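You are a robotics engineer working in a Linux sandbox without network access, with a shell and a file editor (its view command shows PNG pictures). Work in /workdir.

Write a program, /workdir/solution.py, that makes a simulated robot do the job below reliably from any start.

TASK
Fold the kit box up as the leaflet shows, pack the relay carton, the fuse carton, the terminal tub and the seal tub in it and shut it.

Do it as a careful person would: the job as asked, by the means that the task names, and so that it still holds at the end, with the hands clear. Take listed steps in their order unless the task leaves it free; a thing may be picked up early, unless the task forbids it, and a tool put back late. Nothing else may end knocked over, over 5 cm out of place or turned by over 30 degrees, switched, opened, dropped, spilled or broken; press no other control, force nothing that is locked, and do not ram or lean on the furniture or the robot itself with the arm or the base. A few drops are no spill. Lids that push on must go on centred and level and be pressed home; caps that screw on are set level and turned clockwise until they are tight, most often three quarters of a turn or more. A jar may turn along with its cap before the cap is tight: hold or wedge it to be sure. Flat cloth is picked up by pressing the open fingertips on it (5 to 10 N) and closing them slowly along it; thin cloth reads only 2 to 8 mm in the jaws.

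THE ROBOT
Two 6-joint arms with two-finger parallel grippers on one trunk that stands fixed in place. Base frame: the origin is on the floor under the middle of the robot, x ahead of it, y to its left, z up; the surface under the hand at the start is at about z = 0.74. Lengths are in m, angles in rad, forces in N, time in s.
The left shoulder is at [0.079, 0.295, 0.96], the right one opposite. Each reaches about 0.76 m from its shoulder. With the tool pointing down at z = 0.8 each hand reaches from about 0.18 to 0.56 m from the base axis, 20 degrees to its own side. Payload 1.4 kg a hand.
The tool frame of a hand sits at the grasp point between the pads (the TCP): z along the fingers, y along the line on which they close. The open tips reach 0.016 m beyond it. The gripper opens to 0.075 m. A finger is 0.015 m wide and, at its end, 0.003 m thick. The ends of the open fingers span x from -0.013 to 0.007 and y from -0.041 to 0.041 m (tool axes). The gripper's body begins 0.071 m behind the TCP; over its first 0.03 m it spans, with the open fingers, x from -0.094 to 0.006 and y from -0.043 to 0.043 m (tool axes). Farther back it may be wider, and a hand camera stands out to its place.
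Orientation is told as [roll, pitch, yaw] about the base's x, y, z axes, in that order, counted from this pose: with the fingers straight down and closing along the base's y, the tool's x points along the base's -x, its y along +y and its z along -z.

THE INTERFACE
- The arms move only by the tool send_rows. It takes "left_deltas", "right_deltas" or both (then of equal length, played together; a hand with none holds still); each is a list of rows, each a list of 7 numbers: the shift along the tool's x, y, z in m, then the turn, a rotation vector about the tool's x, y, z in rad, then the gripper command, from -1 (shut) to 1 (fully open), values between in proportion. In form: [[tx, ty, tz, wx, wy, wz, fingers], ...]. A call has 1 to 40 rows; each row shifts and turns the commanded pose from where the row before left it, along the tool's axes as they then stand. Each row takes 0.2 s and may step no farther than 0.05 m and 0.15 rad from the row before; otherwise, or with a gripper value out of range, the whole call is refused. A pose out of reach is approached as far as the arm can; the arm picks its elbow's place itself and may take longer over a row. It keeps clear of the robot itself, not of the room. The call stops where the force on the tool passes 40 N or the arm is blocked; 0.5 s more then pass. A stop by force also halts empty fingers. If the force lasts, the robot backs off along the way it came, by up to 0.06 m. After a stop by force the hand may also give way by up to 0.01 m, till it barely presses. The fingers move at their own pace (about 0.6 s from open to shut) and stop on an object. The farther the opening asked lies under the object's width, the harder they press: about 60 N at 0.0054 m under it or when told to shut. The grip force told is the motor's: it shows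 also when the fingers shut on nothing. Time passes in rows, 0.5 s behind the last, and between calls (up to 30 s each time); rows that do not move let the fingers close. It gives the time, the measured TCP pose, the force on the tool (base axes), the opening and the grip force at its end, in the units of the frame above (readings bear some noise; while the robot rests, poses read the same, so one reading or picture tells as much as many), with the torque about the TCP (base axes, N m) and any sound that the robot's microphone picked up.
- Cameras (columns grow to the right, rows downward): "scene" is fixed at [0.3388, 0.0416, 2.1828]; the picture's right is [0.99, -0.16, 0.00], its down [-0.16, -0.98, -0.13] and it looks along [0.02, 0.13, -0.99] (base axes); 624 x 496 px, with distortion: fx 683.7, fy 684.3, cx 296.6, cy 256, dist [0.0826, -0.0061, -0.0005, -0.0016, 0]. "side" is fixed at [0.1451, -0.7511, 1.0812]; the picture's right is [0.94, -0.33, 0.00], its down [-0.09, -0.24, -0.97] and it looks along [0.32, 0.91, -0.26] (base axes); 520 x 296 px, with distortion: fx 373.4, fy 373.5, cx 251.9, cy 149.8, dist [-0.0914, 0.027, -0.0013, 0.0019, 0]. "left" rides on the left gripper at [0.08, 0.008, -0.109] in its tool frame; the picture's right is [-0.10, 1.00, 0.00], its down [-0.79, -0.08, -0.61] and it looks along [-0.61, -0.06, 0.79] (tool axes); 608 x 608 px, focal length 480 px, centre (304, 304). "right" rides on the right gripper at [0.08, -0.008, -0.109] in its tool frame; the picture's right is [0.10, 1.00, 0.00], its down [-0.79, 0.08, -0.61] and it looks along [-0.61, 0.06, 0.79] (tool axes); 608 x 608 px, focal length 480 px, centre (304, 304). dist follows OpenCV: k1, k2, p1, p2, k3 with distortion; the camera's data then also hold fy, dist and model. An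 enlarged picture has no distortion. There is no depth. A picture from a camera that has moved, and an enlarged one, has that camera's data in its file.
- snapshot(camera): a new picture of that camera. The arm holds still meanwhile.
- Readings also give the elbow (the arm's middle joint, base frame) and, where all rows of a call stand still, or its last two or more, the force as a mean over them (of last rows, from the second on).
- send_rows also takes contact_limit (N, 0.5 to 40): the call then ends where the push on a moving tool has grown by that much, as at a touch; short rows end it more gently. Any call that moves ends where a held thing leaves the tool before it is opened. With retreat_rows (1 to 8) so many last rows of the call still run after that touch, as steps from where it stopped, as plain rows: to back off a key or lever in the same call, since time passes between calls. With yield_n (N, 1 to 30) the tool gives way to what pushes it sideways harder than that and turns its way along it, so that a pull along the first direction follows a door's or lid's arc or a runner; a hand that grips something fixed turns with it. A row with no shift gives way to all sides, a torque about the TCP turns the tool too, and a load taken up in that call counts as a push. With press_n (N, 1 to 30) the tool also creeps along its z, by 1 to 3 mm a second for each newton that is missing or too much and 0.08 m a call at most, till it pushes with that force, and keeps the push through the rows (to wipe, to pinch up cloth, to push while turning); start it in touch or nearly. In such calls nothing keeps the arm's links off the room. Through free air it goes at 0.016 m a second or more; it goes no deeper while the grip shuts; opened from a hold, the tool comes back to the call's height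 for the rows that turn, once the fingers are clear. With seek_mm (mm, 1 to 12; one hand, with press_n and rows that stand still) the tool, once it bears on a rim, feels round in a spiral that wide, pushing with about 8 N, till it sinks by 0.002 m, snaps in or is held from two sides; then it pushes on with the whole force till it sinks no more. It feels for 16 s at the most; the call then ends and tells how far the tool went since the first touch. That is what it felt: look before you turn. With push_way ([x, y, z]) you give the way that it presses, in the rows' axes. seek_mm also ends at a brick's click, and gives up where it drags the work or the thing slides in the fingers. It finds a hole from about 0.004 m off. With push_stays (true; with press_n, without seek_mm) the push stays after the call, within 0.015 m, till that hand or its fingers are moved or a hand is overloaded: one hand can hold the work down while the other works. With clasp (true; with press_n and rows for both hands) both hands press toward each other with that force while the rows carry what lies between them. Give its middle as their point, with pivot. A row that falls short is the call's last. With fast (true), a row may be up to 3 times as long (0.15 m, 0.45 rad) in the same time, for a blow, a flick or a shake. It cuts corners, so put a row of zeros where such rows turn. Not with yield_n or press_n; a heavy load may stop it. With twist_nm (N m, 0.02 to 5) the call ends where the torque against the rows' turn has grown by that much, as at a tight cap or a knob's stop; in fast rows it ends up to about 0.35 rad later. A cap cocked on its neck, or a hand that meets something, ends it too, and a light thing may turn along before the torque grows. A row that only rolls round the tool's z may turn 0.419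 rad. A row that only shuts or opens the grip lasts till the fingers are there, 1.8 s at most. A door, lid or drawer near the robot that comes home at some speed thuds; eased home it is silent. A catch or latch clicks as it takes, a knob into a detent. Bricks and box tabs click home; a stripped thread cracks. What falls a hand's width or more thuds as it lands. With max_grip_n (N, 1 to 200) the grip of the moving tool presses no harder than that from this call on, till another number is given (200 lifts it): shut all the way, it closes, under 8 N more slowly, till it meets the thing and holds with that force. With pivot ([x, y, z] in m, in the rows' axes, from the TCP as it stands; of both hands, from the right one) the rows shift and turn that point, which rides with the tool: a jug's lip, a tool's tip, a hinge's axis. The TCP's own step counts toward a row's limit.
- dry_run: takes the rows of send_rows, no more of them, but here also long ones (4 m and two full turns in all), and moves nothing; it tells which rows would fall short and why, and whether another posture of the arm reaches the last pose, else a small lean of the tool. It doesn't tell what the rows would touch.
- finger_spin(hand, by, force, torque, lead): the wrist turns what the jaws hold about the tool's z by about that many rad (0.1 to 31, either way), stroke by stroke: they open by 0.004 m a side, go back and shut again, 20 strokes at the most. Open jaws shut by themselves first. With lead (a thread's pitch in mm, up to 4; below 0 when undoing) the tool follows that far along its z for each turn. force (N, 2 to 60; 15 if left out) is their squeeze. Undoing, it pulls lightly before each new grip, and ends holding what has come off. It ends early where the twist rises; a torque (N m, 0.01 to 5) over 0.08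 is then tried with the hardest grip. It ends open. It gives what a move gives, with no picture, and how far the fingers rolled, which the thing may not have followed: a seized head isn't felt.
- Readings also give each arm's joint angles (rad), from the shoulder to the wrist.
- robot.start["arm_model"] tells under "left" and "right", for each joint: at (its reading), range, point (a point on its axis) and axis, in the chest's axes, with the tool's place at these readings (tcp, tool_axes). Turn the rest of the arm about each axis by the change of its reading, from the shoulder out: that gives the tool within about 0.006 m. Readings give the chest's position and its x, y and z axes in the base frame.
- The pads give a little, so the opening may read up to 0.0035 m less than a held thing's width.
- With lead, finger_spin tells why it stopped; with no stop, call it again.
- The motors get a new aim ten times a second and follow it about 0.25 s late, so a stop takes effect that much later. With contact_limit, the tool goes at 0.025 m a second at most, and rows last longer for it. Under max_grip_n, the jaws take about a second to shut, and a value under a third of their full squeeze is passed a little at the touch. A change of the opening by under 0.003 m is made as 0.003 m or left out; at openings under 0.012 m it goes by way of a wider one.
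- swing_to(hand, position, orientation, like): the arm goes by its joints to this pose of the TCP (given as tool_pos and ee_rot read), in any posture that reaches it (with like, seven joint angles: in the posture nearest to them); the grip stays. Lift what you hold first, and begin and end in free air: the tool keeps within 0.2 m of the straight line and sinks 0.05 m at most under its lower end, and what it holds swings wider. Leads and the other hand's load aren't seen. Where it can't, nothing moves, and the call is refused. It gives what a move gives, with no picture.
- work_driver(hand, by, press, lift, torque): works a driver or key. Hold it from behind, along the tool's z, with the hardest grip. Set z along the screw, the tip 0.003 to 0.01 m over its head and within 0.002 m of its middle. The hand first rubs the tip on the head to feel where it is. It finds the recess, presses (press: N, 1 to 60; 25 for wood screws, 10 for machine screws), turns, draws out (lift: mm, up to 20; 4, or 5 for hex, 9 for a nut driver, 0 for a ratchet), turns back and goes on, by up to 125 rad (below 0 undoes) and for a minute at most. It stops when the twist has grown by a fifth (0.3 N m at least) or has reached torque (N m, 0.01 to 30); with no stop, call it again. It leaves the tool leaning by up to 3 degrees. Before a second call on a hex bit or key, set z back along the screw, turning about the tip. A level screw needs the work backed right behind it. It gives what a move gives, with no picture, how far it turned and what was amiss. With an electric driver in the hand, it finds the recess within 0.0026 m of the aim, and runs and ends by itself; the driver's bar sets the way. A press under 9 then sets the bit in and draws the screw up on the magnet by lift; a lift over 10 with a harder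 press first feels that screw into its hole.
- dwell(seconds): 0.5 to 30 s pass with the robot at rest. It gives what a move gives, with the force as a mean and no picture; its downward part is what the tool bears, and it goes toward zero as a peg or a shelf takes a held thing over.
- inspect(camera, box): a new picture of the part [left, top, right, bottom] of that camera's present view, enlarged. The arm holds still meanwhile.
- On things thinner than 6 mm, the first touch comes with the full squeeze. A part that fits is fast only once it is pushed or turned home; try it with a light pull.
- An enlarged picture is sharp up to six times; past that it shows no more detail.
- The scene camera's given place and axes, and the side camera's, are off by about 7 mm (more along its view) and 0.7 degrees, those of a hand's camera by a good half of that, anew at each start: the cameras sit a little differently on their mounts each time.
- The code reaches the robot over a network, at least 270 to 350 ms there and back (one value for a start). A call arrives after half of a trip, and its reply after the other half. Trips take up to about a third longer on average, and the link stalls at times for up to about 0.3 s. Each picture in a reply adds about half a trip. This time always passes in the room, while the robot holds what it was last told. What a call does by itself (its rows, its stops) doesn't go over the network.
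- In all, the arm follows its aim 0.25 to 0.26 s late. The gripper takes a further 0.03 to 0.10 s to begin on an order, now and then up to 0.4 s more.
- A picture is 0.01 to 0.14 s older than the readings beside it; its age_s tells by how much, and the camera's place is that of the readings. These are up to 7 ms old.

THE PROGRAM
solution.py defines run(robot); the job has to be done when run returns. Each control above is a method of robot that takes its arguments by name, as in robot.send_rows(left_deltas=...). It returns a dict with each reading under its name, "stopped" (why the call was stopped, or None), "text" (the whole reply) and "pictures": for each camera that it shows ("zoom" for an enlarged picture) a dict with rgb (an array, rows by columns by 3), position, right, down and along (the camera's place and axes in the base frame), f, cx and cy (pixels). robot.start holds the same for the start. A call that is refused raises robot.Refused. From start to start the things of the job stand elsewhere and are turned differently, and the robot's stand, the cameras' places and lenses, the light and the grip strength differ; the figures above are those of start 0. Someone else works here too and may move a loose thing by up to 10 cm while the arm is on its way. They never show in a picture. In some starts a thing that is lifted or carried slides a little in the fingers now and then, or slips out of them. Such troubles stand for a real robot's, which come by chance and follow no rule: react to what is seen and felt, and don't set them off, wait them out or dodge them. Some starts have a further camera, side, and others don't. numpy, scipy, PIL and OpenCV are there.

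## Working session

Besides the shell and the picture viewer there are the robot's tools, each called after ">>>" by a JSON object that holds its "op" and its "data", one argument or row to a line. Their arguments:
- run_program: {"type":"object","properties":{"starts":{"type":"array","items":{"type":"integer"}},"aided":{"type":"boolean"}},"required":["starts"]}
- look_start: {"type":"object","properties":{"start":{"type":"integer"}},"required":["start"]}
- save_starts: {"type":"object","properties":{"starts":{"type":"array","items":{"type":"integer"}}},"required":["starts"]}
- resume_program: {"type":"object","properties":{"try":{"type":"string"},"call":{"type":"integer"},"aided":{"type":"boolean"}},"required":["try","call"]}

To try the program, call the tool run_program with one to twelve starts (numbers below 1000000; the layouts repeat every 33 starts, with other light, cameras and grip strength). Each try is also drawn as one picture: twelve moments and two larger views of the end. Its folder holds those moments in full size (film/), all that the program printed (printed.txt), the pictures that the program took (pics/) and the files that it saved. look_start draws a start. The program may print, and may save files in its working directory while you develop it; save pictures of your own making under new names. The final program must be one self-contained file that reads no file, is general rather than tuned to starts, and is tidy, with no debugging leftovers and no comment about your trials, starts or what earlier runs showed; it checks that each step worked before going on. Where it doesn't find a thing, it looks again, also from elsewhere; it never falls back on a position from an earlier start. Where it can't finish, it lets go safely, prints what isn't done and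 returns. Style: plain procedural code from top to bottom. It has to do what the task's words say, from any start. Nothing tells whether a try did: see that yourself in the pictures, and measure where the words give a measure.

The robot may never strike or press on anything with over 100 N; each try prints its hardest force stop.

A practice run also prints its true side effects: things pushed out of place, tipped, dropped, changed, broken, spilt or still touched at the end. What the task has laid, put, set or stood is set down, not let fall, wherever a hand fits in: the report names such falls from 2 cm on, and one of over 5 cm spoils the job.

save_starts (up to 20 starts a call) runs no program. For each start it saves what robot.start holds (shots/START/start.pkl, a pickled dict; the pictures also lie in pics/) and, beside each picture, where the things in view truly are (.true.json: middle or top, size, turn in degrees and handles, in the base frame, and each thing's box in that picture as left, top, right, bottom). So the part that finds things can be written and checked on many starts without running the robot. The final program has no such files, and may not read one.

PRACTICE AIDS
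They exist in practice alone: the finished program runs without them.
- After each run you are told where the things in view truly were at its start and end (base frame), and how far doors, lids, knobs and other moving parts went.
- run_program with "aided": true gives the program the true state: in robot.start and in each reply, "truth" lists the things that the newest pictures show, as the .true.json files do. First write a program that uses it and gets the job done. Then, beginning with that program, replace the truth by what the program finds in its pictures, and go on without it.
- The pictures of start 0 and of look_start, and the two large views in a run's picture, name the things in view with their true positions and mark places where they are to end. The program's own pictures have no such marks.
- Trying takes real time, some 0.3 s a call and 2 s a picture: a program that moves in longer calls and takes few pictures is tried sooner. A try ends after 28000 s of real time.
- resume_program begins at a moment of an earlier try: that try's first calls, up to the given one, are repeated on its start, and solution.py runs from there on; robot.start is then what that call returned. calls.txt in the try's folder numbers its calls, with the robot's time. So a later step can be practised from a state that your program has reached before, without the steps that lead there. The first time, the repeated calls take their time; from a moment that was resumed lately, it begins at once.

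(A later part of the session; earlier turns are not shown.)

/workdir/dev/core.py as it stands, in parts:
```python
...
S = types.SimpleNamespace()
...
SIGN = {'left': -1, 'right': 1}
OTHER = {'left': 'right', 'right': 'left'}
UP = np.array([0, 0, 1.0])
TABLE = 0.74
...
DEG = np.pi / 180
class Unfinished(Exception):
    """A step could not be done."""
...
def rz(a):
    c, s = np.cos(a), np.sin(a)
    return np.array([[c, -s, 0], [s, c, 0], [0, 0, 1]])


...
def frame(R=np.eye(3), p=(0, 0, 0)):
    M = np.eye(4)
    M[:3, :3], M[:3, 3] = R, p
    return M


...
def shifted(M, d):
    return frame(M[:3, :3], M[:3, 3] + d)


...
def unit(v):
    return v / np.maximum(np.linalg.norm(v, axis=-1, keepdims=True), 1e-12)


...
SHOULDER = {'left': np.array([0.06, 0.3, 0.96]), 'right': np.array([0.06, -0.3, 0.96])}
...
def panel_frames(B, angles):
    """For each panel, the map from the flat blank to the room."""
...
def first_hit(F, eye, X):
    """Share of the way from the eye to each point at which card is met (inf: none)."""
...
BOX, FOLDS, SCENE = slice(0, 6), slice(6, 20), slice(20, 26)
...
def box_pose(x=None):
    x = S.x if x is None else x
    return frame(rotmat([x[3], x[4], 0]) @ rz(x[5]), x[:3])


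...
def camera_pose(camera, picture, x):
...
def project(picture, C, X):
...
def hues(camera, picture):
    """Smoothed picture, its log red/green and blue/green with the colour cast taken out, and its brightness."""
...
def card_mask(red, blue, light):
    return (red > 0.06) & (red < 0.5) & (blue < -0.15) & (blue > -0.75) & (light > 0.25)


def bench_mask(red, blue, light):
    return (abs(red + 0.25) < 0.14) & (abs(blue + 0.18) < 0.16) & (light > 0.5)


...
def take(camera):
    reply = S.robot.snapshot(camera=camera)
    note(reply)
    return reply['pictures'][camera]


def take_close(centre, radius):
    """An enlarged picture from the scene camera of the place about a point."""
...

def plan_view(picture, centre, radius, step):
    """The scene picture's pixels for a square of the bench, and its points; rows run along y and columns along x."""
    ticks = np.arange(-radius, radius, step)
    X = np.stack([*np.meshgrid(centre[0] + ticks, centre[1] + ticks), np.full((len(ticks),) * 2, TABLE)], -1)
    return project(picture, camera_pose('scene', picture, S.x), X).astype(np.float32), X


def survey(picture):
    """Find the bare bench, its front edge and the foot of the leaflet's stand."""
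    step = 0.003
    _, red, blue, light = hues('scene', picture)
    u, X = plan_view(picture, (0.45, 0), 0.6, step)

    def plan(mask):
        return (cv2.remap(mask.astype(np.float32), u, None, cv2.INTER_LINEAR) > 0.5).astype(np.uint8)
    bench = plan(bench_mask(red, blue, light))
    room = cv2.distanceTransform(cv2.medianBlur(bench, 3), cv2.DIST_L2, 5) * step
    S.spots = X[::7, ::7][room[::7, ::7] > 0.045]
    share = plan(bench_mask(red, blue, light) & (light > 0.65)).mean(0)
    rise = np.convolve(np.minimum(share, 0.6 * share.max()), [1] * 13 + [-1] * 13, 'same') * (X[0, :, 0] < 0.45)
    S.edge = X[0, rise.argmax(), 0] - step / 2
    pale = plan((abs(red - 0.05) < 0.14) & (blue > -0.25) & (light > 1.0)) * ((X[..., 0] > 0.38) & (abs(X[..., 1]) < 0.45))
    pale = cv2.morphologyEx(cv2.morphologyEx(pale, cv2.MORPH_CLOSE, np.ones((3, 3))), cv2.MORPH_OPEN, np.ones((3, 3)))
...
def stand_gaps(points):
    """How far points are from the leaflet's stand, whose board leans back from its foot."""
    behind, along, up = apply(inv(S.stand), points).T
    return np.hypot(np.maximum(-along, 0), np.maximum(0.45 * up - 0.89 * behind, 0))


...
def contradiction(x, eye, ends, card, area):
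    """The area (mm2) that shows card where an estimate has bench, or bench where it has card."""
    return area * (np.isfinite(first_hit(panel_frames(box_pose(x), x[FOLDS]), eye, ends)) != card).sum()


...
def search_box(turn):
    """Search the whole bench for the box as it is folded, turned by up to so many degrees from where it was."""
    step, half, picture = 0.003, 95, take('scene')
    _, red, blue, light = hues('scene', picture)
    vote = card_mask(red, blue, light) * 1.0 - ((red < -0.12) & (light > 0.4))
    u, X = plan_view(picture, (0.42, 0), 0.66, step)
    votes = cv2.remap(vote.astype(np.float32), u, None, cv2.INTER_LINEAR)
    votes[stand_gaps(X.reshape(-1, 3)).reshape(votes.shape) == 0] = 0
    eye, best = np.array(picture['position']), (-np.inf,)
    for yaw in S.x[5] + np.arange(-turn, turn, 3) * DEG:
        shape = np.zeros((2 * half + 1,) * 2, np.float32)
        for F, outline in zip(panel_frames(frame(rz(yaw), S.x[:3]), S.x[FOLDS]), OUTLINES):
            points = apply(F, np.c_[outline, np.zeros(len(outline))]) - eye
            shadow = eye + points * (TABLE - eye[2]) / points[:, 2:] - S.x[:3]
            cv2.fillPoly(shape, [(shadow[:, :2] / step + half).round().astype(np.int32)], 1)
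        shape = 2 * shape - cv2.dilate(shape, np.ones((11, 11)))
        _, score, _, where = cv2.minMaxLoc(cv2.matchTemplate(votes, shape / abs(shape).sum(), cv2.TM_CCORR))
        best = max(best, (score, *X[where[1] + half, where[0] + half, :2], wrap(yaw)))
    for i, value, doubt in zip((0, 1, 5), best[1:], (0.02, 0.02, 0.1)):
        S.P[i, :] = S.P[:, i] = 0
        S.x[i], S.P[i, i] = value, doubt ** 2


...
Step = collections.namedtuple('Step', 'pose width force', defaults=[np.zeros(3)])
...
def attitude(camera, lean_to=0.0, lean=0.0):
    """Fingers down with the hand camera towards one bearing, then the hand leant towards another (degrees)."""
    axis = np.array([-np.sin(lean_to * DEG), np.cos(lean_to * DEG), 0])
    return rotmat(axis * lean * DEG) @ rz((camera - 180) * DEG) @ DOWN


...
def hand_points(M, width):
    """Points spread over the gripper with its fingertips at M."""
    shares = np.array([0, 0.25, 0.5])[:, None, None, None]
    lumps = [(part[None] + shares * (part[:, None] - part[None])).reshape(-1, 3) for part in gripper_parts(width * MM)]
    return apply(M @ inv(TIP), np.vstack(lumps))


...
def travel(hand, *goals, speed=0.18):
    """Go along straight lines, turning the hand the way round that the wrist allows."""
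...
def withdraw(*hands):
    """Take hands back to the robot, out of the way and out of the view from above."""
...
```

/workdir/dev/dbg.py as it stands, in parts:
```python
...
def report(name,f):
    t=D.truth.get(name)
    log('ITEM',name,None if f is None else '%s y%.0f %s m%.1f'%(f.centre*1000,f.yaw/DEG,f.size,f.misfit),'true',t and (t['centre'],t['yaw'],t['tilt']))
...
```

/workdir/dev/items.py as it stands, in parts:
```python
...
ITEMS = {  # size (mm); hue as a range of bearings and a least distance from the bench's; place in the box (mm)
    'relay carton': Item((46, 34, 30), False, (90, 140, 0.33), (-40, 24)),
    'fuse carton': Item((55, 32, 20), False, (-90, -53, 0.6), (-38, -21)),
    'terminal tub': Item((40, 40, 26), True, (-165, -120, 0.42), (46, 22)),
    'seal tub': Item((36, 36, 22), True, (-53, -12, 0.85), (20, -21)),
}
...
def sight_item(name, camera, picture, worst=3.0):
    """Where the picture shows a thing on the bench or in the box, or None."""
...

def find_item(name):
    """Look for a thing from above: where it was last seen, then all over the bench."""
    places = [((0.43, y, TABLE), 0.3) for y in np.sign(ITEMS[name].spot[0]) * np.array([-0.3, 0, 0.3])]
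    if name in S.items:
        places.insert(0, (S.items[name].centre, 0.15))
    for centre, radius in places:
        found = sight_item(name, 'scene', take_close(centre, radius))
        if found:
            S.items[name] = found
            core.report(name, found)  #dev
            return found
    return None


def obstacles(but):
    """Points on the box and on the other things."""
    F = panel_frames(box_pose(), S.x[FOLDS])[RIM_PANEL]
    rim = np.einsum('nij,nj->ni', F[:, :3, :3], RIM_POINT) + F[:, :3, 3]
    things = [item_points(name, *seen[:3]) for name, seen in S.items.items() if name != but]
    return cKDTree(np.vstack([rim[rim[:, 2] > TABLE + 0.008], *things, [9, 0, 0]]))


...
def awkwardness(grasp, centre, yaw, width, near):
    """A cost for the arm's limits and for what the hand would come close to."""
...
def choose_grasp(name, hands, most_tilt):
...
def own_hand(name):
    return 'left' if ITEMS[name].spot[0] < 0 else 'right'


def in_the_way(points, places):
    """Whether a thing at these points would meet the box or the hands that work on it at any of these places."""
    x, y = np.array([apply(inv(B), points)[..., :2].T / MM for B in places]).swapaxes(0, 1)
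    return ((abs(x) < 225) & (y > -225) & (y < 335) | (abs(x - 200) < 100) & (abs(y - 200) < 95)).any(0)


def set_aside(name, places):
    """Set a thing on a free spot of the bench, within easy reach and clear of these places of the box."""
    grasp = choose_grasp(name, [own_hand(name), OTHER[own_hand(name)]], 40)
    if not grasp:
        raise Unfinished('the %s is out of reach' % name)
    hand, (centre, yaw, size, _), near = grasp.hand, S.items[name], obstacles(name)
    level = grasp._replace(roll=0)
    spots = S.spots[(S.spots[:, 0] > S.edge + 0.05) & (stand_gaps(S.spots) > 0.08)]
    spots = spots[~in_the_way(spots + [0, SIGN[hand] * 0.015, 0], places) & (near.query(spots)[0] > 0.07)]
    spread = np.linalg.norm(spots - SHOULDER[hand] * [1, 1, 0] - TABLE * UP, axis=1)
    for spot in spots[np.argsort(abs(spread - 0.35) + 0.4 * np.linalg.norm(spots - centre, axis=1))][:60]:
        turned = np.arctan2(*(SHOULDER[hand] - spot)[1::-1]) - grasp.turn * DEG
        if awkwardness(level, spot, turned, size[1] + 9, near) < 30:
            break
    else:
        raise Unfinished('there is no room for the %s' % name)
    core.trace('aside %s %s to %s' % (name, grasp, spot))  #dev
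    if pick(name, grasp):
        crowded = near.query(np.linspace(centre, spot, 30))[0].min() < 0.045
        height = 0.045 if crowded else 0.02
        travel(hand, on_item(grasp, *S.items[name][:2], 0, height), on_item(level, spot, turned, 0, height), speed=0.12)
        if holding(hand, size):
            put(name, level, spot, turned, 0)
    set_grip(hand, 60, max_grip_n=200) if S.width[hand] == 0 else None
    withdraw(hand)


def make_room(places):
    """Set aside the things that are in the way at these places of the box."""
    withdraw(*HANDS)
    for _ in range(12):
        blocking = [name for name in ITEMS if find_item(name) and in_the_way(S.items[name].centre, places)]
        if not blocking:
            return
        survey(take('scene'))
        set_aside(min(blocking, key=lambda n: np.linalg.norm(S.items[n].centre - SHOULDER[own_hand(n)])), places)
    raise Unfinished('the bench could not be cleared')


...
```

```bash
cd /workdir; cat dev/moves.py dev/dbg.py dev/fake.py; cat tools/lg.sh tools/evshow.py
```

```text
import core
from core import *
from steps import *
from items import *

# ---------------------------------------------------------------- bringing the box where the arms can work on it

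VIEWS = [  # place of the fingertips (mm) and stance from which a hand's camera looks at the blank
    ((60, 30, 130), (-60, -30, 15)), ((60, 40, 90), (-100, 0, 25)), ((60, 10, 110), (-10, -90, 10)),
    ((100, 20, 50), (-80, 0, 35)), ((40, 60, 60), (-50, -60, 15))]
PLACES = {  # for each part of the job, places for the box (x, y, yaw), from the one that the arms reach best
    'sides': [(0.44, 0, -90), (0.435, -0.04, -94), (0.4, -0.07, -98), (0.385, -0.12, -101), (0.33, -0.2, -110)],
    'front': [(0.44, 0, -90), (0.435, -0.04, -94), (0.435, -0.11, -95), (0.43, -0.17, -99)],
    'lid': [(0.385, 0, -92), (0.37, -0.06, -95), (0.34, -0.12, -95), (0.32, -0.18, -95)],
    'wings': [(0.385, 0, -92), (0.37, -0.04, -95), (0.33, -0.06, -90), (0.3, -0.1, -90)],
}
BLANK = RIM_POINT[::5]
TAKEN_UP = {  # points that the box and the hands reach on the leaflet's side
    'sides': np.vstack([BLANK, [-0.17, 0.18, 0.085]]), 'front': BLANK, 'lid': BLANK,
    'wings': np.array([(x, 0.135, 0.05) for x in np.linspace(-0.34, 0.1, 20)])}
MIDDLE = frame(p=(0, 0.055, 0))
GRIPS = [  # two points of the blank's edge (mm) with their outward bearings, and the force that squeezes them
    (((129.3, 45), 0), ((-129.3, 45), 180), 6), (((129.3, 50), 0), ((-129.3, -25), 180), 6),
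    (((129.3, -25), 0), ((-129.3, 50), 180), 6), (((0, 267.3), 90), ((0, -156.2), -90), 5),
    (((50, 267.3), 90), ((-48, -159.2), -90), 5), (((-50, 267.3), 90), ((48, -159.2), -90), 5)]


def calibrate(hand, count):
    """Look at the flat blank from several sides, to learn where the hand and its camera truly are."""
    middle = box_place() @ MIDDLE
    upright = place_of(min(middle[0, 3] - 0.055, 0.43), np.clip(middle[1, 3], -0.2, 0.2), -90)
    seen = 0
    for k, (place, stance) in enumerate(VIEWS * 2):
        M = upright @ inv(box_place()) @ step(hand, place, stance).pose
        while joint_room(hand, M) < 0.25 and np.linalg.norm((M[:3, 3] - SHOULDER[hand])[:2]) > 0.33:
            M = shifted(M, 0.01 * unit((SHOULDER[hand] - M[:3, 3]) * [1, 1, 0]))
        while stand_gaps(hand_points(M, 75)).min() < 0.05:
            M = shifted(M, [-0.01, 0, 0])
        if joint_room(hand, M) < 0.1 or room_gap(hand_points(M, 75)) < 0.03:
            continue
        travel(hand, Step(M, 75), speed=0.22)
        if not S.calibrated[hand]:
            absorb_fingertips(hand, take(hand))
        if look(hand):
            seen, S.calibrated[hand] = seen + 1, S.calibrated[hand] or seen > 0
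        elif k % 2:
            withdraw(hand)
            locate()
        if seen == count:
            return withdraw(hand)
    raise Unfinished("the %s hand's camera could not make out the blank" % hand)


def locate(*doubtful):
    """Find the box from above, and read these folds afresh; if it has been moved, search the bench for it."""
    box_may_have_moved(0.006, 0.04)
    if look('scene', *doubtful):
        return
    withdraw(*HANDS)
    for turn in (30, 60, 180):
        search_box(turn)
        if look('scene', *doubtful):
            return
    raise Unfinished('the box could not be made out')


def outline_gap(B):
    """How far the flat blank would be from the leaflet's stand at this place."""
    return stand_gaps(apply(B, BLANK)).min()


def best_place(part):
    """The place for a part of the job that the arms reach best, on the bench and clear of the leaflet."""
    for A, B in zip(PLACES[part], PLACES[part][1:]):
        for x, y, yaw in np.linspace(A, B, 8):
            x = max(x, S.edge + (0.07 if part == 'wings' else 0.075))
            if part in ('sides', 'front') and x > 0.42 and 0.142 < x - S.edge < 0.178:
                x = S.edge + (0.142 if S.edge > 0.278 else 0.178)
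            place = place_of(x, y, yaw)
            if stand_gaps(apply(place, TAKEN_UP[part])).min() > 0.018:
                return place
    return place


def is_at(place, far=0.012, angle=4):
    return all(np.less(apart(box_place(), place), (far, angle * DEG)))


def way_to(place):
    """Places by which the flat blank gets to a place, giving way to the leaflet's stand as it turns."""
    A, B = box_place() @ MIDDLE, place @ MIDDLE
    far, angle = apart(A, B)
    way = []
    for s in np.linspace(0, 1, int(max(far / 0.015, angle / 0.1)) + 2):
        M = between(A, B, s) @ inv(MIDDLE)
        while 0 < s < 1 and outline_gap(M) < min(0.015, outline_gap(box_place())):
            M = shifted(M, S.stand[:3, :3] @ [-0.002, -0.003, 0])
        way.append(M)
    return way


def on_edge(edge, tilt, out=0, z=0, force=(0, 0, 0)):
    """The outer finger's pad at a point of the blank's edge, the hand leant by tilt along that edge."""
    (x, y), bearing = edge
    along = min((bearing - 90, bearing + 90), key=lambda b: cos(b + S.x[5] / DEG))
    outward, aside = (np.array([cos(b), sin(b), 0]) for b in (bearing, along))
    lean = 8 * outward + tilt * aside
    stance = along, np.arctan2(lean[1], lean[0]) / DEG, np.linalg.norm(lean)
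    return step('right', np.array([x, y, z + 6 * sin(abs(tilt))]) + out * outward, stance, 36, bearing, force)


def longest_hold(hand, edge, way):
    """For how many places of a way a hand can keep its pad on this edge, and with what tilt."""
    best = 0, 0
    for tilt in (0, 14, 28):
        held = inv(box_place()) @ on_edge(edge, tilt).pose
        fits = [joint_room(hand, shifted(B @ held, 0.03 * UP)) > 0.15 and room_gap(hand_points(B @ held, 36)) > 0.02 for B in way]
        count = (fits + [False]).index(False) * (apply(box_place(), [*np.array(edge[0]) * MM, 0])[0] > S.edge + 0.02)
        best = max(best, (count, tilt), key=lambda b: b[0])
    return best


def carry_blank(way):
    """Squeeze the flat blank between a finger of each hand and carry it along a way as far as they can."""
    best = (1,)
    for one, other, squeeze in GRIPS:
        for edges in ({'left': one, 'right': other}, {'left': other, 'right': one}):
            holds = {hand: longest_hold(hand, edges[hand], way) for hand in HANDS}
            best = max(best, (min(hold[0] for hold in holds.values()), edges, holds, squeeze), key=lambda b: b[0])
    if len(best) == 1:
        raise Unfinished('the blank could not be brought within reach')
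    count, edges, holds, squeeze = best
    core.trace('carry %d of %d %s %s' % (count, len(way), edges, holds))  #dev

    def both(*steps):
        paths = {}
        for hand in HANDS:
            inward = unit(np.r_[np.subtract(edges[OTHER[hand]][0], edges[hand][0]), 0])
            paths[hand] = [on_edge(edges[hand], holds[hand][1], out, z, push * inward - down * UP) for out, z, push, down in steps]
        return paths
    for hand in HANDS:
        travel(hand, *both((10, 55, 0, 0), (10, 30, 0, 0))[hand])
        look_before(hand)
    follow(both((9, 8, 0, 0), (7, 0, 0, 4)), 0.05)
    follow(both((0, 0, squeeze, 3)), 0.02, rest=2)
    follow(both((0, 0, squeeze, 0), (0, 10, squeeze, 0)), 0.03)
    paths = {hand: [] for hand in HANDS}
    for B in way[1:count]:
        put_estimate(B)
        for hand, path in both((0, 10, squeeze, 0)).items():
            paths[hand] += path
    follow(paths, 0.05, 0.25)
    settle(HANDS, 0.004, 2)
    follow(both((0, 1, squeeze, 0), (0, 1, 0, 0), (10, 2, 0, 0)), 0.04)
    follow(both((12, 45, 0, 0)))
    box_may_have_moved(0.01, 0.06)


def lay_out():
    """Bring the flat blank to its place for folding, with the other things out of the way."""
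    for _ in range(9):
        places = [best_place(part) for part in PLACES]
        way = way_to(places[0])
        make_room(way + places)
        locate()
        if is_at(places[0]):
            return
        try:
            carry_blank(way_to(places[0]))
        except Lost:
            pass
        withdraw(*HANDS)
        locate()
    raise Unfinished('the blank could not be brought within reach')


def move_by_wall(place):
    """Pinch a side wall and draw the box to a place."""
    hand = 'right' if min(S.x[1], place[1, 3]) < -0.03 else 'left'
    travel(hand, on_wall(hand, 85, 30), on_wall(hand, 55, 30))
    look_before(hand)
    follow({hand: [on_wall(hand, 22, 30)]}, 0.08)
    set_grip(hand, 0)
    follow({hand: [on_wall(hand, 30, 0)]}, 0.05)
    shift_box(hand, place)
    follow({hand: [on_wall(hand, 23, 0)]}, 0.05)
    set_grip(hand, 30)
    follow({hand: [on_wall(hand, 85, 30)]})
"""development wrapper: logging, overlays, checkpoints"""
import pickle,os,time,json,sys
import core
from core import *
np.set_printoptions(precision=1,suppress=True,linewidth=190)
TRUE={'rside':'right side','lside':'left side','rfe':'right front ear','lfe':'left front ear','rbe':'right back ear','lbe':'left back ear','front':'front wall','top':'wall top','inner':'inner wall','back':'back wall','lid':'lid','rwing':'right lid wing','lwing':'left lid wing','flap':'lid flap'}
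D=types.SimpleNamespace(strict=False,n=0,truth={},seen={},f=None,t0=time.time())
def log(*a):
    if D.f is None: D.f=open('log.txt','a')
    print('[%d]'%D.n,*a,file=D.f); D.f.flush()
class Wrap:
    def __init__(s,r): s.r=r; s.start=r.start; s.Refused=r.Refused; s.see(r.start)
    def see(s,r):
        D.seen={t['name']:t for t in r.get('truth',[])} or D.seen; D.truth.update(D.seen)
    def __getattr__(s,k):
        def f(**kw):
            D.n+=1
            r=getattr(s.r,k)(**kw); s.see(r)
            if r.get('stopped'): log('STOPPED',r['stopped'])
            ex=[l for l in r['text'].split('\n') if not l.startswith(('clock','left_','right_','chest','left joints','right joints'))]
            if ex and k not in('inspect','snapshot','dry_run'): log('TEXT',str(ex)[:220])
            if k=='send_rows' and 'out of reach' in r['text'] and D.strict: raise SystemExit('short')
            return r
        return f
def tang(): return {n:D.seen['kit box '+m]['now'] for n,m in TRUE.items() if 'kit box '+m in D.seen}
def tbox():
    b=D.truth.get('kit box'); return (b['centre'],b['yaw'],b['tilt']) if b else None
def inbox(h): return inv(at(0,0,0,np.eye(3)))@tip(h)
def show(tag='',hands=HANDS):
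    log(tag,*['%s %s F%s'%(h[0],inbox(h)[:3,3]*1000,np.array(S.now[h+'_wrist_force'])) for h in hands],' '.join('%s=%.0f'%kv for kv in tang().items() if abs(kv[1])>=1),tbox())
def overlay(camera,p,x=None,k=1,edges=True):
    x=S.x if x is None else x
    im=p['rgb'][:,:,::-1].copy(); C=camera_pose(camera,p,x); F=panel_frames(box_pose(x),x[FOLDS])
    if k!=1: im=cv2.resize(im,None,fx=k,fy=k,interpolation=cv2.INTER_CUBIC)
    for i,o in enumerate(OUTLINES):
        P=apply(F[i],np.c_[o,np.zeros(len(o))])
        if ((P-C[:3,3])@C[:3,2]).min()>0.01: cv2.polylines(im,[np.round(((project(p,C,P)+0.5)*k-0.5)*16).astype(np.int32)],True,(0,255,255),1,cv2.LINE_AA,4)
    if edges:
        for u in card_edges(camera,p,C)[0]: im[int((u[1]+.5)*k),int((u[0]+.5)*k)]=(255,0,255)
    for h in HANDS:
        for s in(-1,1):
            u=project(p,C,apply(tip(h),[0.0055,s*(S.now[h+'_gripper_width']/2+.001),0])); cv2.circle(im,tuple(int(v) for v in np.clip((u+.5)*k,-999,9999)),2,(0,0,255),-1)
    return im
def state(): return {k:v for k,v in vars(S).items() if k!='robot'}
core.checkpoint=lambda n:save(n)
_absorb=core.absorb; _look=core.look; _take=core.take; _close=core.take_close
def keep(f):
    def g(*a): D.pic=f(*a); D.before=pickle.dumps({k:v for k,v in state().items() if k not in('scene','now','spots')}); return D.pic
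    return g
core.take=take=keep(_take); core.take_close=take_close=keep(_close)
def look_(camera,*a):
    os.makedirs('ov',exist_ok=True); t0={h:inbox(h)[:3,3] for h in HANDS}; t=time.process_time(); S.last_fit=(0,0,0)
    ok=_look(camera,*a); ta=tang(); p=D.pic; t=time.process_time()-t
    st=pickle.loads(D.before); st['now']={k:v for k,v in S.now.items() if k!='pictures'}
    pickle.dump((camera,p,a,{},st,dict(D.seen)),open('ov/%03d.pkl'%D.n,'wb'))
    log('look',camera,ok,'fit %.2f n%d r%.0f'%S.last_fit,'c%.0f'%contradiction(S.x,*evidence(camera,p)),*[(inbox(h)[:3,3]-t0[h])*1000 for h in HANDS if h==camera],'box',S.x[:2]*1000,'%.1f'%(S.x[5]/DEG),tboxs()," ".join('%s=%.0f/%s'%(n,fold(n),'%.0f'%ta[n] if n in ta else '?') for n in NAMES[1:] if abs(fold(n))>1.5 or abs(ta.get(n,0))>1.5))
    cv2.imwrite('ov/%03d.jpg'%D.n,overlay(camera,p)); return ok
core.look=look=look_
_note=core.note
def note_(r):
    _note(r)
    if 'left_tool_pos' in r:
        with open('lag.pkl','ab') as f: pickle.dump((D.n,dict(S.aim),dict(S.q),{k:v for k,v in r.items() if k.startswith(('left_','right_','clock'))}),f)
core.note=note=note_
def save(name):
    pickle.dump((D.n,state(),D.truth),open('ck_%s.pkl'%name,'wb')); log('CHECKPOINT',name,'call',D.n,'clock',S.now['clock'],'real %.0f'%(time.time()-D.t0))
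def load(robot,path):
    D.n,st,D.truth=pickle.load(open(path,'rb')); vars(S).update(st); S.robot=Wrap(robot)
    if 'grip' in st and 'width' not in st:
        S.width={h:(g+1)*37.5 for h,g in S.grip.items()}; S.goal={h:Step(M,S.width[h],st.get('push',{}).get(h,np.zeros(3))) for h,M in S.goal.items()}
def use_truth(doubt=1.0):
    for n,a in tang().items(): expect(n,a,doubt)
def lean_of(h):
    z=-inbox(h)[:3,2]; return np.array([np.arctan2(z[0],z[2]),np.arctan2(z[1],z[2])])/DEG
def status(hands=HANDS):
    B=inv(at(0,0,0,np.eye(3)))
    return ' '.join('%s%s e%s F%s w%.0f'%(h[0].upper(),inbox(h)[:3,3]*1000,(inbox(h)[:3,3]-(B@S.goal[h].pose)[:3,3])*1000 if h in S.goal else '',(rz(S.x[5]).T@np.array(S.now[h+'_wrist_force'])).round().astype(int),S.now[h+'_gripper_width']*1000) for h in hands)+' | '+' '.join('%s=%.0f'%kv for kv in tang().items() if abs(kv[1])>=1)+' '+tboxs()
def tboxs():
    b=tbox(); return '(%.0f %.0f %.0f y%.0f t%.0f)'%(*(np.array(b[0])*1000),b[1],b[2]) if b else ''
_follow=core.follow
def follow_(paths,*a,**kw):
    r=_follow(paths,*a,**kw); log(sys._getframe(1).f_code.co_name,status(paths)); return r
core.follow=follow=follow_
def peek(tag=''):
    p=take_close(apply(box_pose(),[0,0.03,0.03]),0.2); cv2.imwrite('peek%03d.jpg'%D.n,p['rgb'][:,:,::-1]); log('peek',tag,status([]))

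core.trace=lambda tag: log(tag,status([]),'t%.0f real %.0f'%(S.now['clock'],time.time()-D.t0))
def stepwise(mod,snap=None):
    """run every step of a follow as its own call, for finer logs"""
    def f(paths,*a,**kw):
        n=max(map(len,paths.values())); name=sys._getframe(1).f_code.co_name
        for k in range(n):
            r=_follow({h:[p[min(k,len(p)-1)]] for h,p in paths.items()},*a,**kw); log(name,k,status(paths))
        if snap: cv2.imwrite('side%03d.jpg'%D.n,take(snap)['rgb'][:,:,::-1])
        return r
    mod.follow=f
def report(name,f):
    t=D.truth.get(name)
    log('ITEM',name,None if f is None else '%s y%.0f %s m%.1f'%(f.centre*1000,f.yaw/DEG,f.size,f.misfit),'true',t and (t['centre'],t['yaw'],t['tilt']))
core.report=report

_settle=core.settle
def settle_(hands,*a,**kw):
    r=_settle(hands,*a,**kw); log('settle',status(hands)); return r
core.settle=settle=settle_
"""offline rehearsal: replaces follow/look by geometric checks"""
import sys,core,clash
from core import *
np.set_printoptions(precision=0,suppress=True,linewidth=190)
F=types.SimpleNamespace(rows=[],verbose=True,gaps=True,ignore=set())
def setup(x=0.41,y=0.0,yaw=-90):
    start_estimate(); S.x[26:]=0; S.x[0],S.x[1],S.x[5]=x,y,yaw*DEG
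    S.goal={'left':Step(frame(DOWN,[.3,.4,.9]),75),'right':Step(frame(DOWN,[.3,-.4,.9]),75)}; S.width={h:75 for h in HANDS}
    S.slack={h:np.zeros(6) for h in HANDS}; F.rows=[]
    S.robot=types.SimpleNamespace(dwell=lambda **k:{}); S.now={h+'_gripper_width':0.003 for h in HANDS}
def card_gap(A,N,skip=(),r=None):
    r=np.where(np.isin(N,('fore','wrist','nose')),0.032,0)
    Fr=panel_frames(box_pose(),S.x[FOLDS]); best=(9,'','')
    for i,o in enumerate(OUTLINES):
        if NAMES[i] in skip or (abs(Fr[i][2,2])>0.999 and apply(Fr[i],[*o[0],0])[2]<TABLE+.005): continue
        L=apply(inv(Fr[i]),A); k=np.nonzero((abs(L[:,2])<0.05)&(L[:,:2]>o.min(0)-.05).all(1)&(L[:,:2]<o.max(0)+.05).all(1))[0]
        if not len(k): continue
        L=L[k]; d=np.where(within(o,L[:,:2]),abs(L[:,2]),cKDTree(RIM_POINT[RIM_PANEL==i]).query(L)[0])-CARD/2-r[k]; j=d.argmin(); best=min(best,(d[j],N[k[j]],NAMES[i]))
    return best
def follow(paths,speed=0,turn=0,rest=1,**o):
    n=max(map(len,paths.values())); jm=(9,);gp=(9,);mx=(9,);mz=(9,);cg=(9,'','',0)
    for k in range(n):
        new={h:p[min(k,len(p)-1)] for h,p in paths.items()}
        far=max(apart(S.goal[h].pose,v.pose)[0] for h,v in new.items())
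        for s in ((0.33,.66,1) if far>0.04 else (1,)):
            M={h:between(S.goal[h].pose,new[h].pose,s) if h in new else S.goal[h].pose for h in HANDS}; q={h:ik(h,M[h]@inv(TIP)) for h in HANDS}
            W={h:S.goal[h].width+s*(new[h].width-S.goal[h].width) if h in new else S.goal[h].width for h in HANDS}
            for h in new:
                bad=apart(fk(h,q[h]),M[h]@inv(TIP))[0]; qq=q[h]+push_torques(h,q[h],new[h].force)/STIFFNESS
                m=np.minimum(qq-Q_LOW,Q_HIGH-qq); m[2]=min(m[2],qq[2]+1.33-0.25); jm=min(jm,(m.min()-bad*10,h[0]+str(m.argmin()+1),k))
                if F.gaps:
                    A,N,r=clash.arm(h,q[h],W[h]); i=(A[:,0]-r+9*(A[:,2]-r>0.885)).argmin(); mx=min(mx,(A[i,0]-r[i],N[i]))
                    i=(A[:,2]+9*(N=='finger')).argmin(); mz=min(mz,(A[i,2]-TABLE,N[i]))
                    cg=min(cg,(*card_gap(A,N,F.ignore),k))
            if F.gaps:
                gp=min(gp,(*clash.gap(q['left'],W['left'],q['right'],W['right']),k))
                f={h:S.goal[h].force+s*(new.get(h,S.goal[h]).force-S.goal[h].force) for h in HANDS}
                if max(np.linalg.norm(v) for v in f.values())>1:
                    c={h:q[h]+push_torques(h,q[h],f[h])/STIFFNESS for h in HANDS}; g=clash.gap(c['left'],W['left'],c['right'],W['right']); gp=min(gp,(g[0],'CMD '+g[1],g[2],k))
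        for h in new: S.goal[h]=new[h]
    name=sys._getframe(1).f_code.co_name; F.rows.append((name,jm,gp,mx,mz,cg))
    if F.verbose: line(name+' '+'+'.join(h[0] for h in paths),jm,gp,mx,mz,cg)
def line(name,jm,gp,mx,mz,cg):
    print('%-14s j %.2f %s@%d'%(name,*jm),*(['gap %.0f %s/%s@%d'%(gp[0]*1000,*gp[1:]),'x %.0f %s'%(mx[0]*1000,mx[1]),'z %.0f %s'%(mz[0]*1000,mz[1]),'card %.0f %s/%s@%d'%(cg[0]*1000,*cg[1:]) if cg[0]<0.03 else ''] if F.gaps else []))
def summary():
    out={}
    for name,*r in F.rows: out[name]=[min(a,b) for a,b in zip(r,out.get(name,r))]
    for name,r in out.items(): line(name,*r)
def folds(**k):
    for n,a in k.items(): expect(n,a,1)
def ears(): folds(rside=72,lside=72,rfe=82,lfe=82,rbe=82,lbe=82)
def tray(): folds(rside=90,lside=90,rfe=90,lfe=90,rbe=82,lbe=82,front=90,top=90,inner=90)
core.follow=follow; core.look=lambda *a,**k:True; core.settle=lambda *a,**k:0; core.tip=lambda h:S.goal[h].pose; core.note=lambda r:None
def set_grip(h,w,**k): S.goal[h]=S.goal[h]._replace(width=w)
core.set_grip=set_grip
core.trace=lambda t:None; core.look_before=lambda h:None
import steps
from steps import *
def clear(h,st,skip=()):
    q=ik(h,st.pose@inv(TIP)); A,N,r=clash.arm(h,q,st.width); return card_gap(A,N,skip)
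def jm(h,st):
    M=st.pose@inv(TIP); q=ik(h,M); m=np.minimum(q-Q_LOW,Q_HIGH-q); m[2]=min(m[2],q[2]+1.33-0.25); return m.min()-10*apart(fk(h,q),M)[0],m.argmin()+1
def low(h,st):
    q=ik(h,st.pose@inv(TIP)); A,N,r=clash.arm(h,q,st.width); return (A[:,2]+9*(N=='finger')).min()-TABLE,(A[:,0]-r+9*(A[:,2]-r>0.885)).min()
core.report=lambda *a:None
steps.reached=lambda h:(inv(at(0,0,0,np.eye(3)))@S.goal[h].pose)[:3,3]/MM*[SIGN[h],1,1]
def ph_sides():
    for h in ('right','left'): raise_side(h); stand_by('left'); stand_by('right')
    for h in HANDS: turn_ears(h); stand_by('left'); stand_by('right')
def ph_front():
    folds(rside=87,lside=87,rfe=88,lfe=88,rbe=88,lbe=88); stand_by('right'); stand_by('left'); F.rows=[]
    hold_floor('right',33,14,18,stance2(-45,33,-6)); prise_front('left'); roll_front('left'); lock_front('left')
def ph_raise(): tray(); stand_by('right'); stand_by('left'); F.rows=[]; raise_lid(box_place())
def ph_wings():
    tray(); folds(back=48,lid=20); S.goal['left']=step('left',(32,-12,3),stance2(20,26,14)); S.goal['right']=step('right',(170,100,100),stance2(-90,52,12)); fold_wings_and_flap()
def ph_shut():
    tray(); folds(back=43,lid=18,rwing=92,lwing=92,flap=70); stand_by('right'); stand_by('left'); F.rows=[]; shut_lid()
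PH=dict(sides=ph_sides,front=ph_front,rais=ph_raise,wings=ph_wings,shut=ph_shut)
#!/bin/bash
# lg.sh runprefix width dropfolds grep-v
for d in /workdir/runs/$1*; do echo $d; grep -Ev "${4:-zzzz}" $d/log.txt | sed -E "s/  */ /g; s/\[ /[/g; s/ \]/]/g; s/\.( |\])/\1/g; s/\b(${3:-zzz})=[-0-9~\/?]+ ?//g" | cut -c1-${2:-200}; done
import sys,glob,pickle,time; sys.path.insert(0,'/workdir/dev')
import core
from core import *
import dbg
LAY=pickle.load(open('/workdir/view/layouts.pkl','rb')); tiles=[]
for f in sys.argv[1:]:
    f=glob.glob('/workdir/runs/%s*/ov/%s.pkl'%tuple(f.split(':')))[0]
    cam,p,a,kw,st,seen=pickle.load(open(f,'rb')); vars(S).update(st); s=int(f.split('start')[1].split('/')[0])%33
    if 'edge' not in st: S.stand,S.edge=LAY[s]['stand'],LAY[s]['edge']
    ok=dbg._absorb(cam,p) or dbg._absorb(cam,p,2); im=dbg.overlay(cam,p); eye,ends,card,area=evidence(cam,p); bad=np.isfinite(first_hit(panel_frames(box_pose(),S.x[FOLDS]),eye,ends))!=card
    for u,c in zip(project(p,camera_pose(cam,p,S.x),ends[bad]),card[bad]): cv2.circle(im,tuple(map(int,u)),2,(0,0,255) if c else (255,0,0),-1)
    cv2.putText(im,'%s %s %.2f c%.0f'%(f[14:17]+f[-8:-4],ok,S.last_fit[0],area*bad.sum()),(3,18),0,.6,(255,255,255),2)
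    k=500/max(im.shape); t=np.zeros((500,500,3),np.uint8); im=cv2.resize(im,None,fx=k,fy=k,interpolation=cv2.INTER_AREA); t[:im.shape[0],:im.shape[1]]=im[:500,:500]; tiles.append(t)
while len(tiles)>3 and len(tiles)%3: tiles.append(tiles[0]*0)
cv2.imwrite('/workdir/view/a.jpg',np.vstack([np.hstack(tiles[i:i+3]) for i in range(0,len(tiles),3)]))
```

```bash
cd /workdir; cp -r dev /tmp/dev_063pre; python - <<'E'
import re
p='dev/core.py'; s=open(p).read()
s=s.replace('''    return area * (np.isfinite(first_hit(panel_frames(box_pose(x), x[FOLDS]), eye, ends)) != card).sum()
''','''    F, aside = panel_frames(box_pose(x), x[FOLDS]), rz(x[5]) @ [0.0012, 0.0012, 0]
    one, other = (np.isfinite(first_hit(F, eye, ends + d)) != card for d in (aside, -aside))
    return area * (one & other).sum()
''')
s=s.replace('''def plan_view(picture, centre, radius, step):
    """The scene picture's pixels for a square of the bench, and its points; rows run along y and columns along x."""
    ticks = np.arange(-radius, radius, step)
    X = np.stack([*np.meshgrid(centre[0] + ticks, centre[1] + ticks), np.full((len(ticks),) * 2, TABLE)], -1)
    return project(picture, camera_pose('scene', picture, S.x), X).astype(np.float32), X


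def survey(picture):
    """Find the bare bench, its front edge and the foot of the leaflet's stand."""
    step = 0.003
    _, red, blue, light = hues('scene', picture)
    u, X = plan_view(picture, (0.45, 0), 0.6, step)

    def plan(mask):
        return (cv2.remap(mask.astype(np.float32), u, None, cv2.INTER_LINEAR) > 0.5).astype(np.uint8)
    bench = plan(bench_mask(red, blue, light))
    room = cv2.distanceTransform(cv2.medianBlur(bench, 3), cv2.DIST_L2, 5) * step
    S.spots = X[::7, ::7][room[::7, ::7] > 0.045]
    share = plan(bench_mask(red, blue, light) & (light > 0.65)).mean(0)
    rise = np.convolve(np.minimum(share, 0.6 * share.max()), [1] * 13 + [-1] * 13, 'same') * (X[0, :, 0] < 0.45)
    S.edge = X[0, rise.argmax(), 0] - step / 2
''','''CELL = 0.003
PLAN = np.stack([*np.meshgrid(np.arange(-80, 360) * CELL, np.arange(-220, 220) * CELL), np.full((440, 440), TABLE)], -1)


def plan_view(camera, picture, image):
    """An image that goes with a picture, laid out on the bench's plan: rows run along y and columns along x."""
    u = project(picture, camera_pose(camera, picture, S.x), PLAN).clip(-9, 9999).astype(np.float32)
    return cv2.remap(image.astype(np.float32), u, None, cv2.INTER_LINEAR)


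def free_spots(camera, picture):
    """Points of the bench about which the picture shows it bare."""
    bench = (plan_view(camera, picture, bench_mask(*hues(camera, picture)[1:])) > 0.5).astype(np.uint8)
    room = cv2.distanceTransform(cv2.medianBlur(bench, 3), cv2.DIST_L2, 5) * CELL
    return PLAN[::6, ::6][room[::6, ::6] > 0.036]


def survey(picture):
    """Find the bench's front edge and the foot of the leaflet's stand."""
    _, red, blue, light = hues('scene', picture)
    X = PLAN

    def plan(mask):
        return (plan_view('scene', picture, mask) > 0.5).astype(np.uint8)
    share = plan(bench_mask(red, blue, light) & (light > 0.65))[20:-20].mean(0)
    rise = np.convolve(np.minimum(share, 0.6 * share.max()), [1] * 13 + [-1] * 13, 'same') * (X[0, :, 0] < 0.45)
    S.edge = X[0, rise.argmax(), 0] - CELL / 2
''')
s=s.replace('''    step, half, picture = 0.003, 95, take('scene')
    _, red, blue, light = hues('scene', picture)
    vote = card_mask(red, blue, light) * 1.0 - ((red < -0.12) & (light > 0.4))
    u, X = plan_view(picture, (0.42, 0), 0.66, step)
    votes = cv2.remap(vote.astype(np.float32), u, None, cv2.INTER_LINEAR)
    votes[stand_gaps(X.reshape(-1, 3)).reshape(votes.shape) == 0] = 0
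''','''    half, picture = 95, take('scene')
    _, red, blue, light = hues('scene', picture)
    votes = plan_view('scene', picture, card_mask(red, blue, light) * 1.0 - ((red < -0.12) & (light > 0.4)))
    votes[stand_gaps(PLAN.reshape(-1, 3)).reshape(votes.shape) == 0] = 0
''')
s=s.replace("(shadow[:, :2] / step + half)","(shadow[:, :2] / CELL + half)").replace("*X[where[1] + half, where[0] + half, :2]","*PLAN[where[1] + half, where[0] + half, :2]")
s+='''

def look_out(hand, point):
    """A picture of the bench about a point from a hand's camera."""
    out = (point - SHOULDER[hand]) * [1, 1, 0]
    place = SHOULDER[hand] + unit(out) * np.clip(np.linalg.norm(out) - 0.06, 0.24, 0.4)
    M = frame(attitude(np.arctan2(-out[1], -out[0]) / DEG), [place[0], place[1], TABLE + 0.17])
    while stand_gaps(hand_points(M, 75)).min() < 0.04:
        M = shifted(M, -0.01 * unit(out))
    travel(hand, Step(M, 75), speed=0.22)
    return take(hand)
'''
open(p,'w').write(s)

p='dev/items.py'; s=open(p).read()
a=s.index('def find_item'); b=s.index('def obstacles')
s=s[:a]+'''def sightings(name):
    """Look for a thing where it was last seen, then all over the bench: from above, then with the hands' cameras."""
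    def from_hand(point):
        hand = 'left' if point[1] > 0 else 'right'
        found = sight_item(name, hand, look_out(hand, np.array(point)))
        withdraw(hand)
        return found
    side = -np.sign(ITEMS[name].spot[0])
    if name in S.items:
        yield sight_item(name, 'scene', take_close(S.items[name].centre, 0.15))
        yield from_hand(S.items[name].centre)
    for y in (0.3, 0, -0.3):
        yield sight_item(name, 'scene', take_close((0.43, side * y, TABLE), 0.3))
    for y in (0.42, -0.42, 0.18, -0.18):
        yield from_hand((0.42, side * y, TABLE))


def find_item(name):
    found = next(filter(None, sightings(name)), None)
    core.report(name, found)  #dev
    if not found:
        raise Unfinished('the %s is nowhere to be seen' % name)
    S.items[name] = found
    return found


'''+s[b:]
a=s.index('def set_aside'); b=s.index("    core.trace('aside")
s=s[:a]+'''def parking_spot(name, grasp, places, spots):
    """The nearest of these spots that is within easy reach and out of the way, with the turn of the thing there."""
    hand, (centre, _, size, _), near = grasp.hand, S.items[name], obstacles(name)
    spots = spots[(spots[:, 0] > S.edge + 0.05) & (stand_gaps(spots) > 0.08)]
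    spots = spots[~in_the_way(spots + [0, SIGN[hand] * 0.015, 0], places) & (near.query(spots)[0] > 0.06)]
    spread = np.linalg.norm(spots - SHOULDER[hand] * [1, 1, 0] - TABLE * UP, axis=1)
    for spot in spots[np.argsort(abs(spread - 0.35) + 0.4 * np.linalg.norm(spots - centre, axis=1))][:60]:
        turned = np.arctan2(*(SHOULDER[hand] - spot)[1::-1]) - grasp.turn * DEG
        if awkwardness(grasp, spot, turned, size[1] + 9, near) < 30:
            return spot, turned
    return None


def set_aside(name, places):
    """Set a thing on a free spot of the bench, within easy reach and clear of these places of the box."""
    grasp = choose_grasp(name, [own_hand(name), OTHER[own_hand(name)]], 40)
    if not grasp:
        raise Unfinished('the %s is out of reach' % name)
    hand, (centre, yaw, size, _), near = grasp.hand, S.items[name], obstacles(name)
    level = grasp._replace(roll=0)
    parking = parking_spot(name, level, places, free_spots('scene', take('scene')))
    for y in (0.38, 0.5):
        parking = parking or parking_spot(name, level, places, free_spots(hand, look_out(hand, [0.4, -SIGN[hand] * y, TABLE])))
    if not parking:
        raise Unfinished('there is no room for the %s' % name)
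    spot, turned = parking
'''+s[b:]
s=s.replace("        survey(take('scene'))\n        set_aside","        set_aside")
s=s.replace("blocking = [name for name in ITEMS if find_item(name) and in_the_way(S.items[name].centre, places)]","blocking = [name for name in ITEMS if in_the_way(find_item(name).centre, places)]")
open(p,'w').write(s)
E
grep -n "spots\|plan_view" dev/*.py tools/*.py | cut -c1-150; cat tools/surveytest.py | head -40
```

```text
dev/core.py:551:def plan_view(camera, picture, image):
dev/core.py:557:def free_spots(camera, picture):
dev/core.py:559:    bench = (plan_view(camera, picture, bench_mask(*hues(camera, picture)[1:])) > 0.5).astype(np.uint8)
dev/core.py:570:        return (plan_view('scene', picture, mask) > 0.5).astype(np.uint8)
dev/core.py:652:    votes = plan_view('scene', picture, card_mask(red, blue, light) * 1.0 - ((red < -0.12) & (light > 0.4)))
dev/dbg.py:48:    def g(*a): D.pic=f(*a); D.before=pickle.dumps({k:v for k,v in state().items() if k not in('scene','now','spots')}); return D.pic
dev/items.py:193:def parking_spot(name, grasp, places, spots):
dev/items.py:194:    """The nearest of these spots that is within easy reach and out of the way, with the turn of the thing there."""
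dev/items.py:196:    spots = spots[(spots[:, 0] > S.edge + 0.05) & (stand_gaps(spots) > 0.08)]
dev/items.py:197:    spots = spots[~in_the_way(spots + [0, SIGN[hand] * 0.015, 0], places) & (near.query(spots)[0] > 0.06)]
dev/items.py:198:    spread = np.linalg.norm(spots - SHOULDER[hand] * [1, 1, 0] - TABLE * UP, axis=1)
dev/items.py:199:    for spot in spots[np.argsort(abs(spread - 0.35) + 0.4 * np.linalg.norm(spots - centre, axis=1))][:60]:
dev/items.py:213:    parking = parking_spot(name, level, places, free_spots('scene', take('scene')))
dev/items.py:215:        parking = parking or parking_spot(name, level, places, free_spots(hand, look_out(hand, [0.4, -SIGN[hand] * y, TABLE])))
tools/plan2.py:7:    u,X=plan_view('scene',p,TABLE,(0.55,0.05),0.62,0.0032); im=cv2.remap(p['rgb'][:,:,::-1],u,None,cv2.INTER_LINEAR)
tools/plans.py:8:    u,X=plan_view('scene',p,TABLE,(0.5,0),0.65,0.004)
tools/surveytest.py:7:    u,X=plan_view('scene',p,TABLE,(0.55,0.15),0.45,0.004); im=cv2.remap(p['rgb'][:,:,::-1],u,None,cv2.INTER_LINEAR)
import sys; sys.path.insert(0,'/workdir/dev')
from survey import *
import pickle,json
tiles=[];out={}
for s in range(33):
    st=pickle.load(open(f'shots/{s}/start.pkl','rb')); begin(types.SimpleNamespace(start=st)); p=st['pictures']['scene']; survey(p)
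    u,X=plan_view('scene',p,TABLE,(0.55,0.15),0.45,0.004); im=cv2.remap(p['rgb'][:,:,::-1],u,None,cv2.INTER_LINEAR)
    px=lambda v:(int((v[0]-0.1)/.004),int((v[1]+0.3)/.004))
    cv2.line(im,px((S.edge,-.35)),px((S.edge,.65)),(0,0,255))
    for e in ((0.15,0,0),(0,0.42,0)): cv2.line(im,px(S.stand[:3,3]),px(apply(S.stand,e)),(255,0,0))
    im=im.transpose(1,0,2)[::-1,::-1].copy(); cv2.putText(im,'%d e%.0f (%.0f %.0f)'%(s,S.edge*1000,*S.stand[:2,3]*1000),(2,220),0,.5,(0,255,255)); tiles.append(im)
    things={t['name']:t for t in json.load(open(f'shots/{s}/pics/000_scene.true.json'))['things']}
    for c in ('left','right','side'):
        try:
            for t in json.load(open(f'shots/{s}/pics/000_{c}.true.json'))['things']: things.setdefault(t['name'],t)
        except FileNotFoundError: pass
    out[s]=dict(edge=S.edge,stand=S.stand,things=things,hands={h:S.aim[h] for h in HANDS})
pickle.dump(out,open('view/layouts.pkl','wb'))
tiles+=[tiles[0]*0]*2
cv2.imwrite('view/a.jpg',np.vstack([np.hstack(tiles[i:i+7]) for i in range(0,35,7)]))
```

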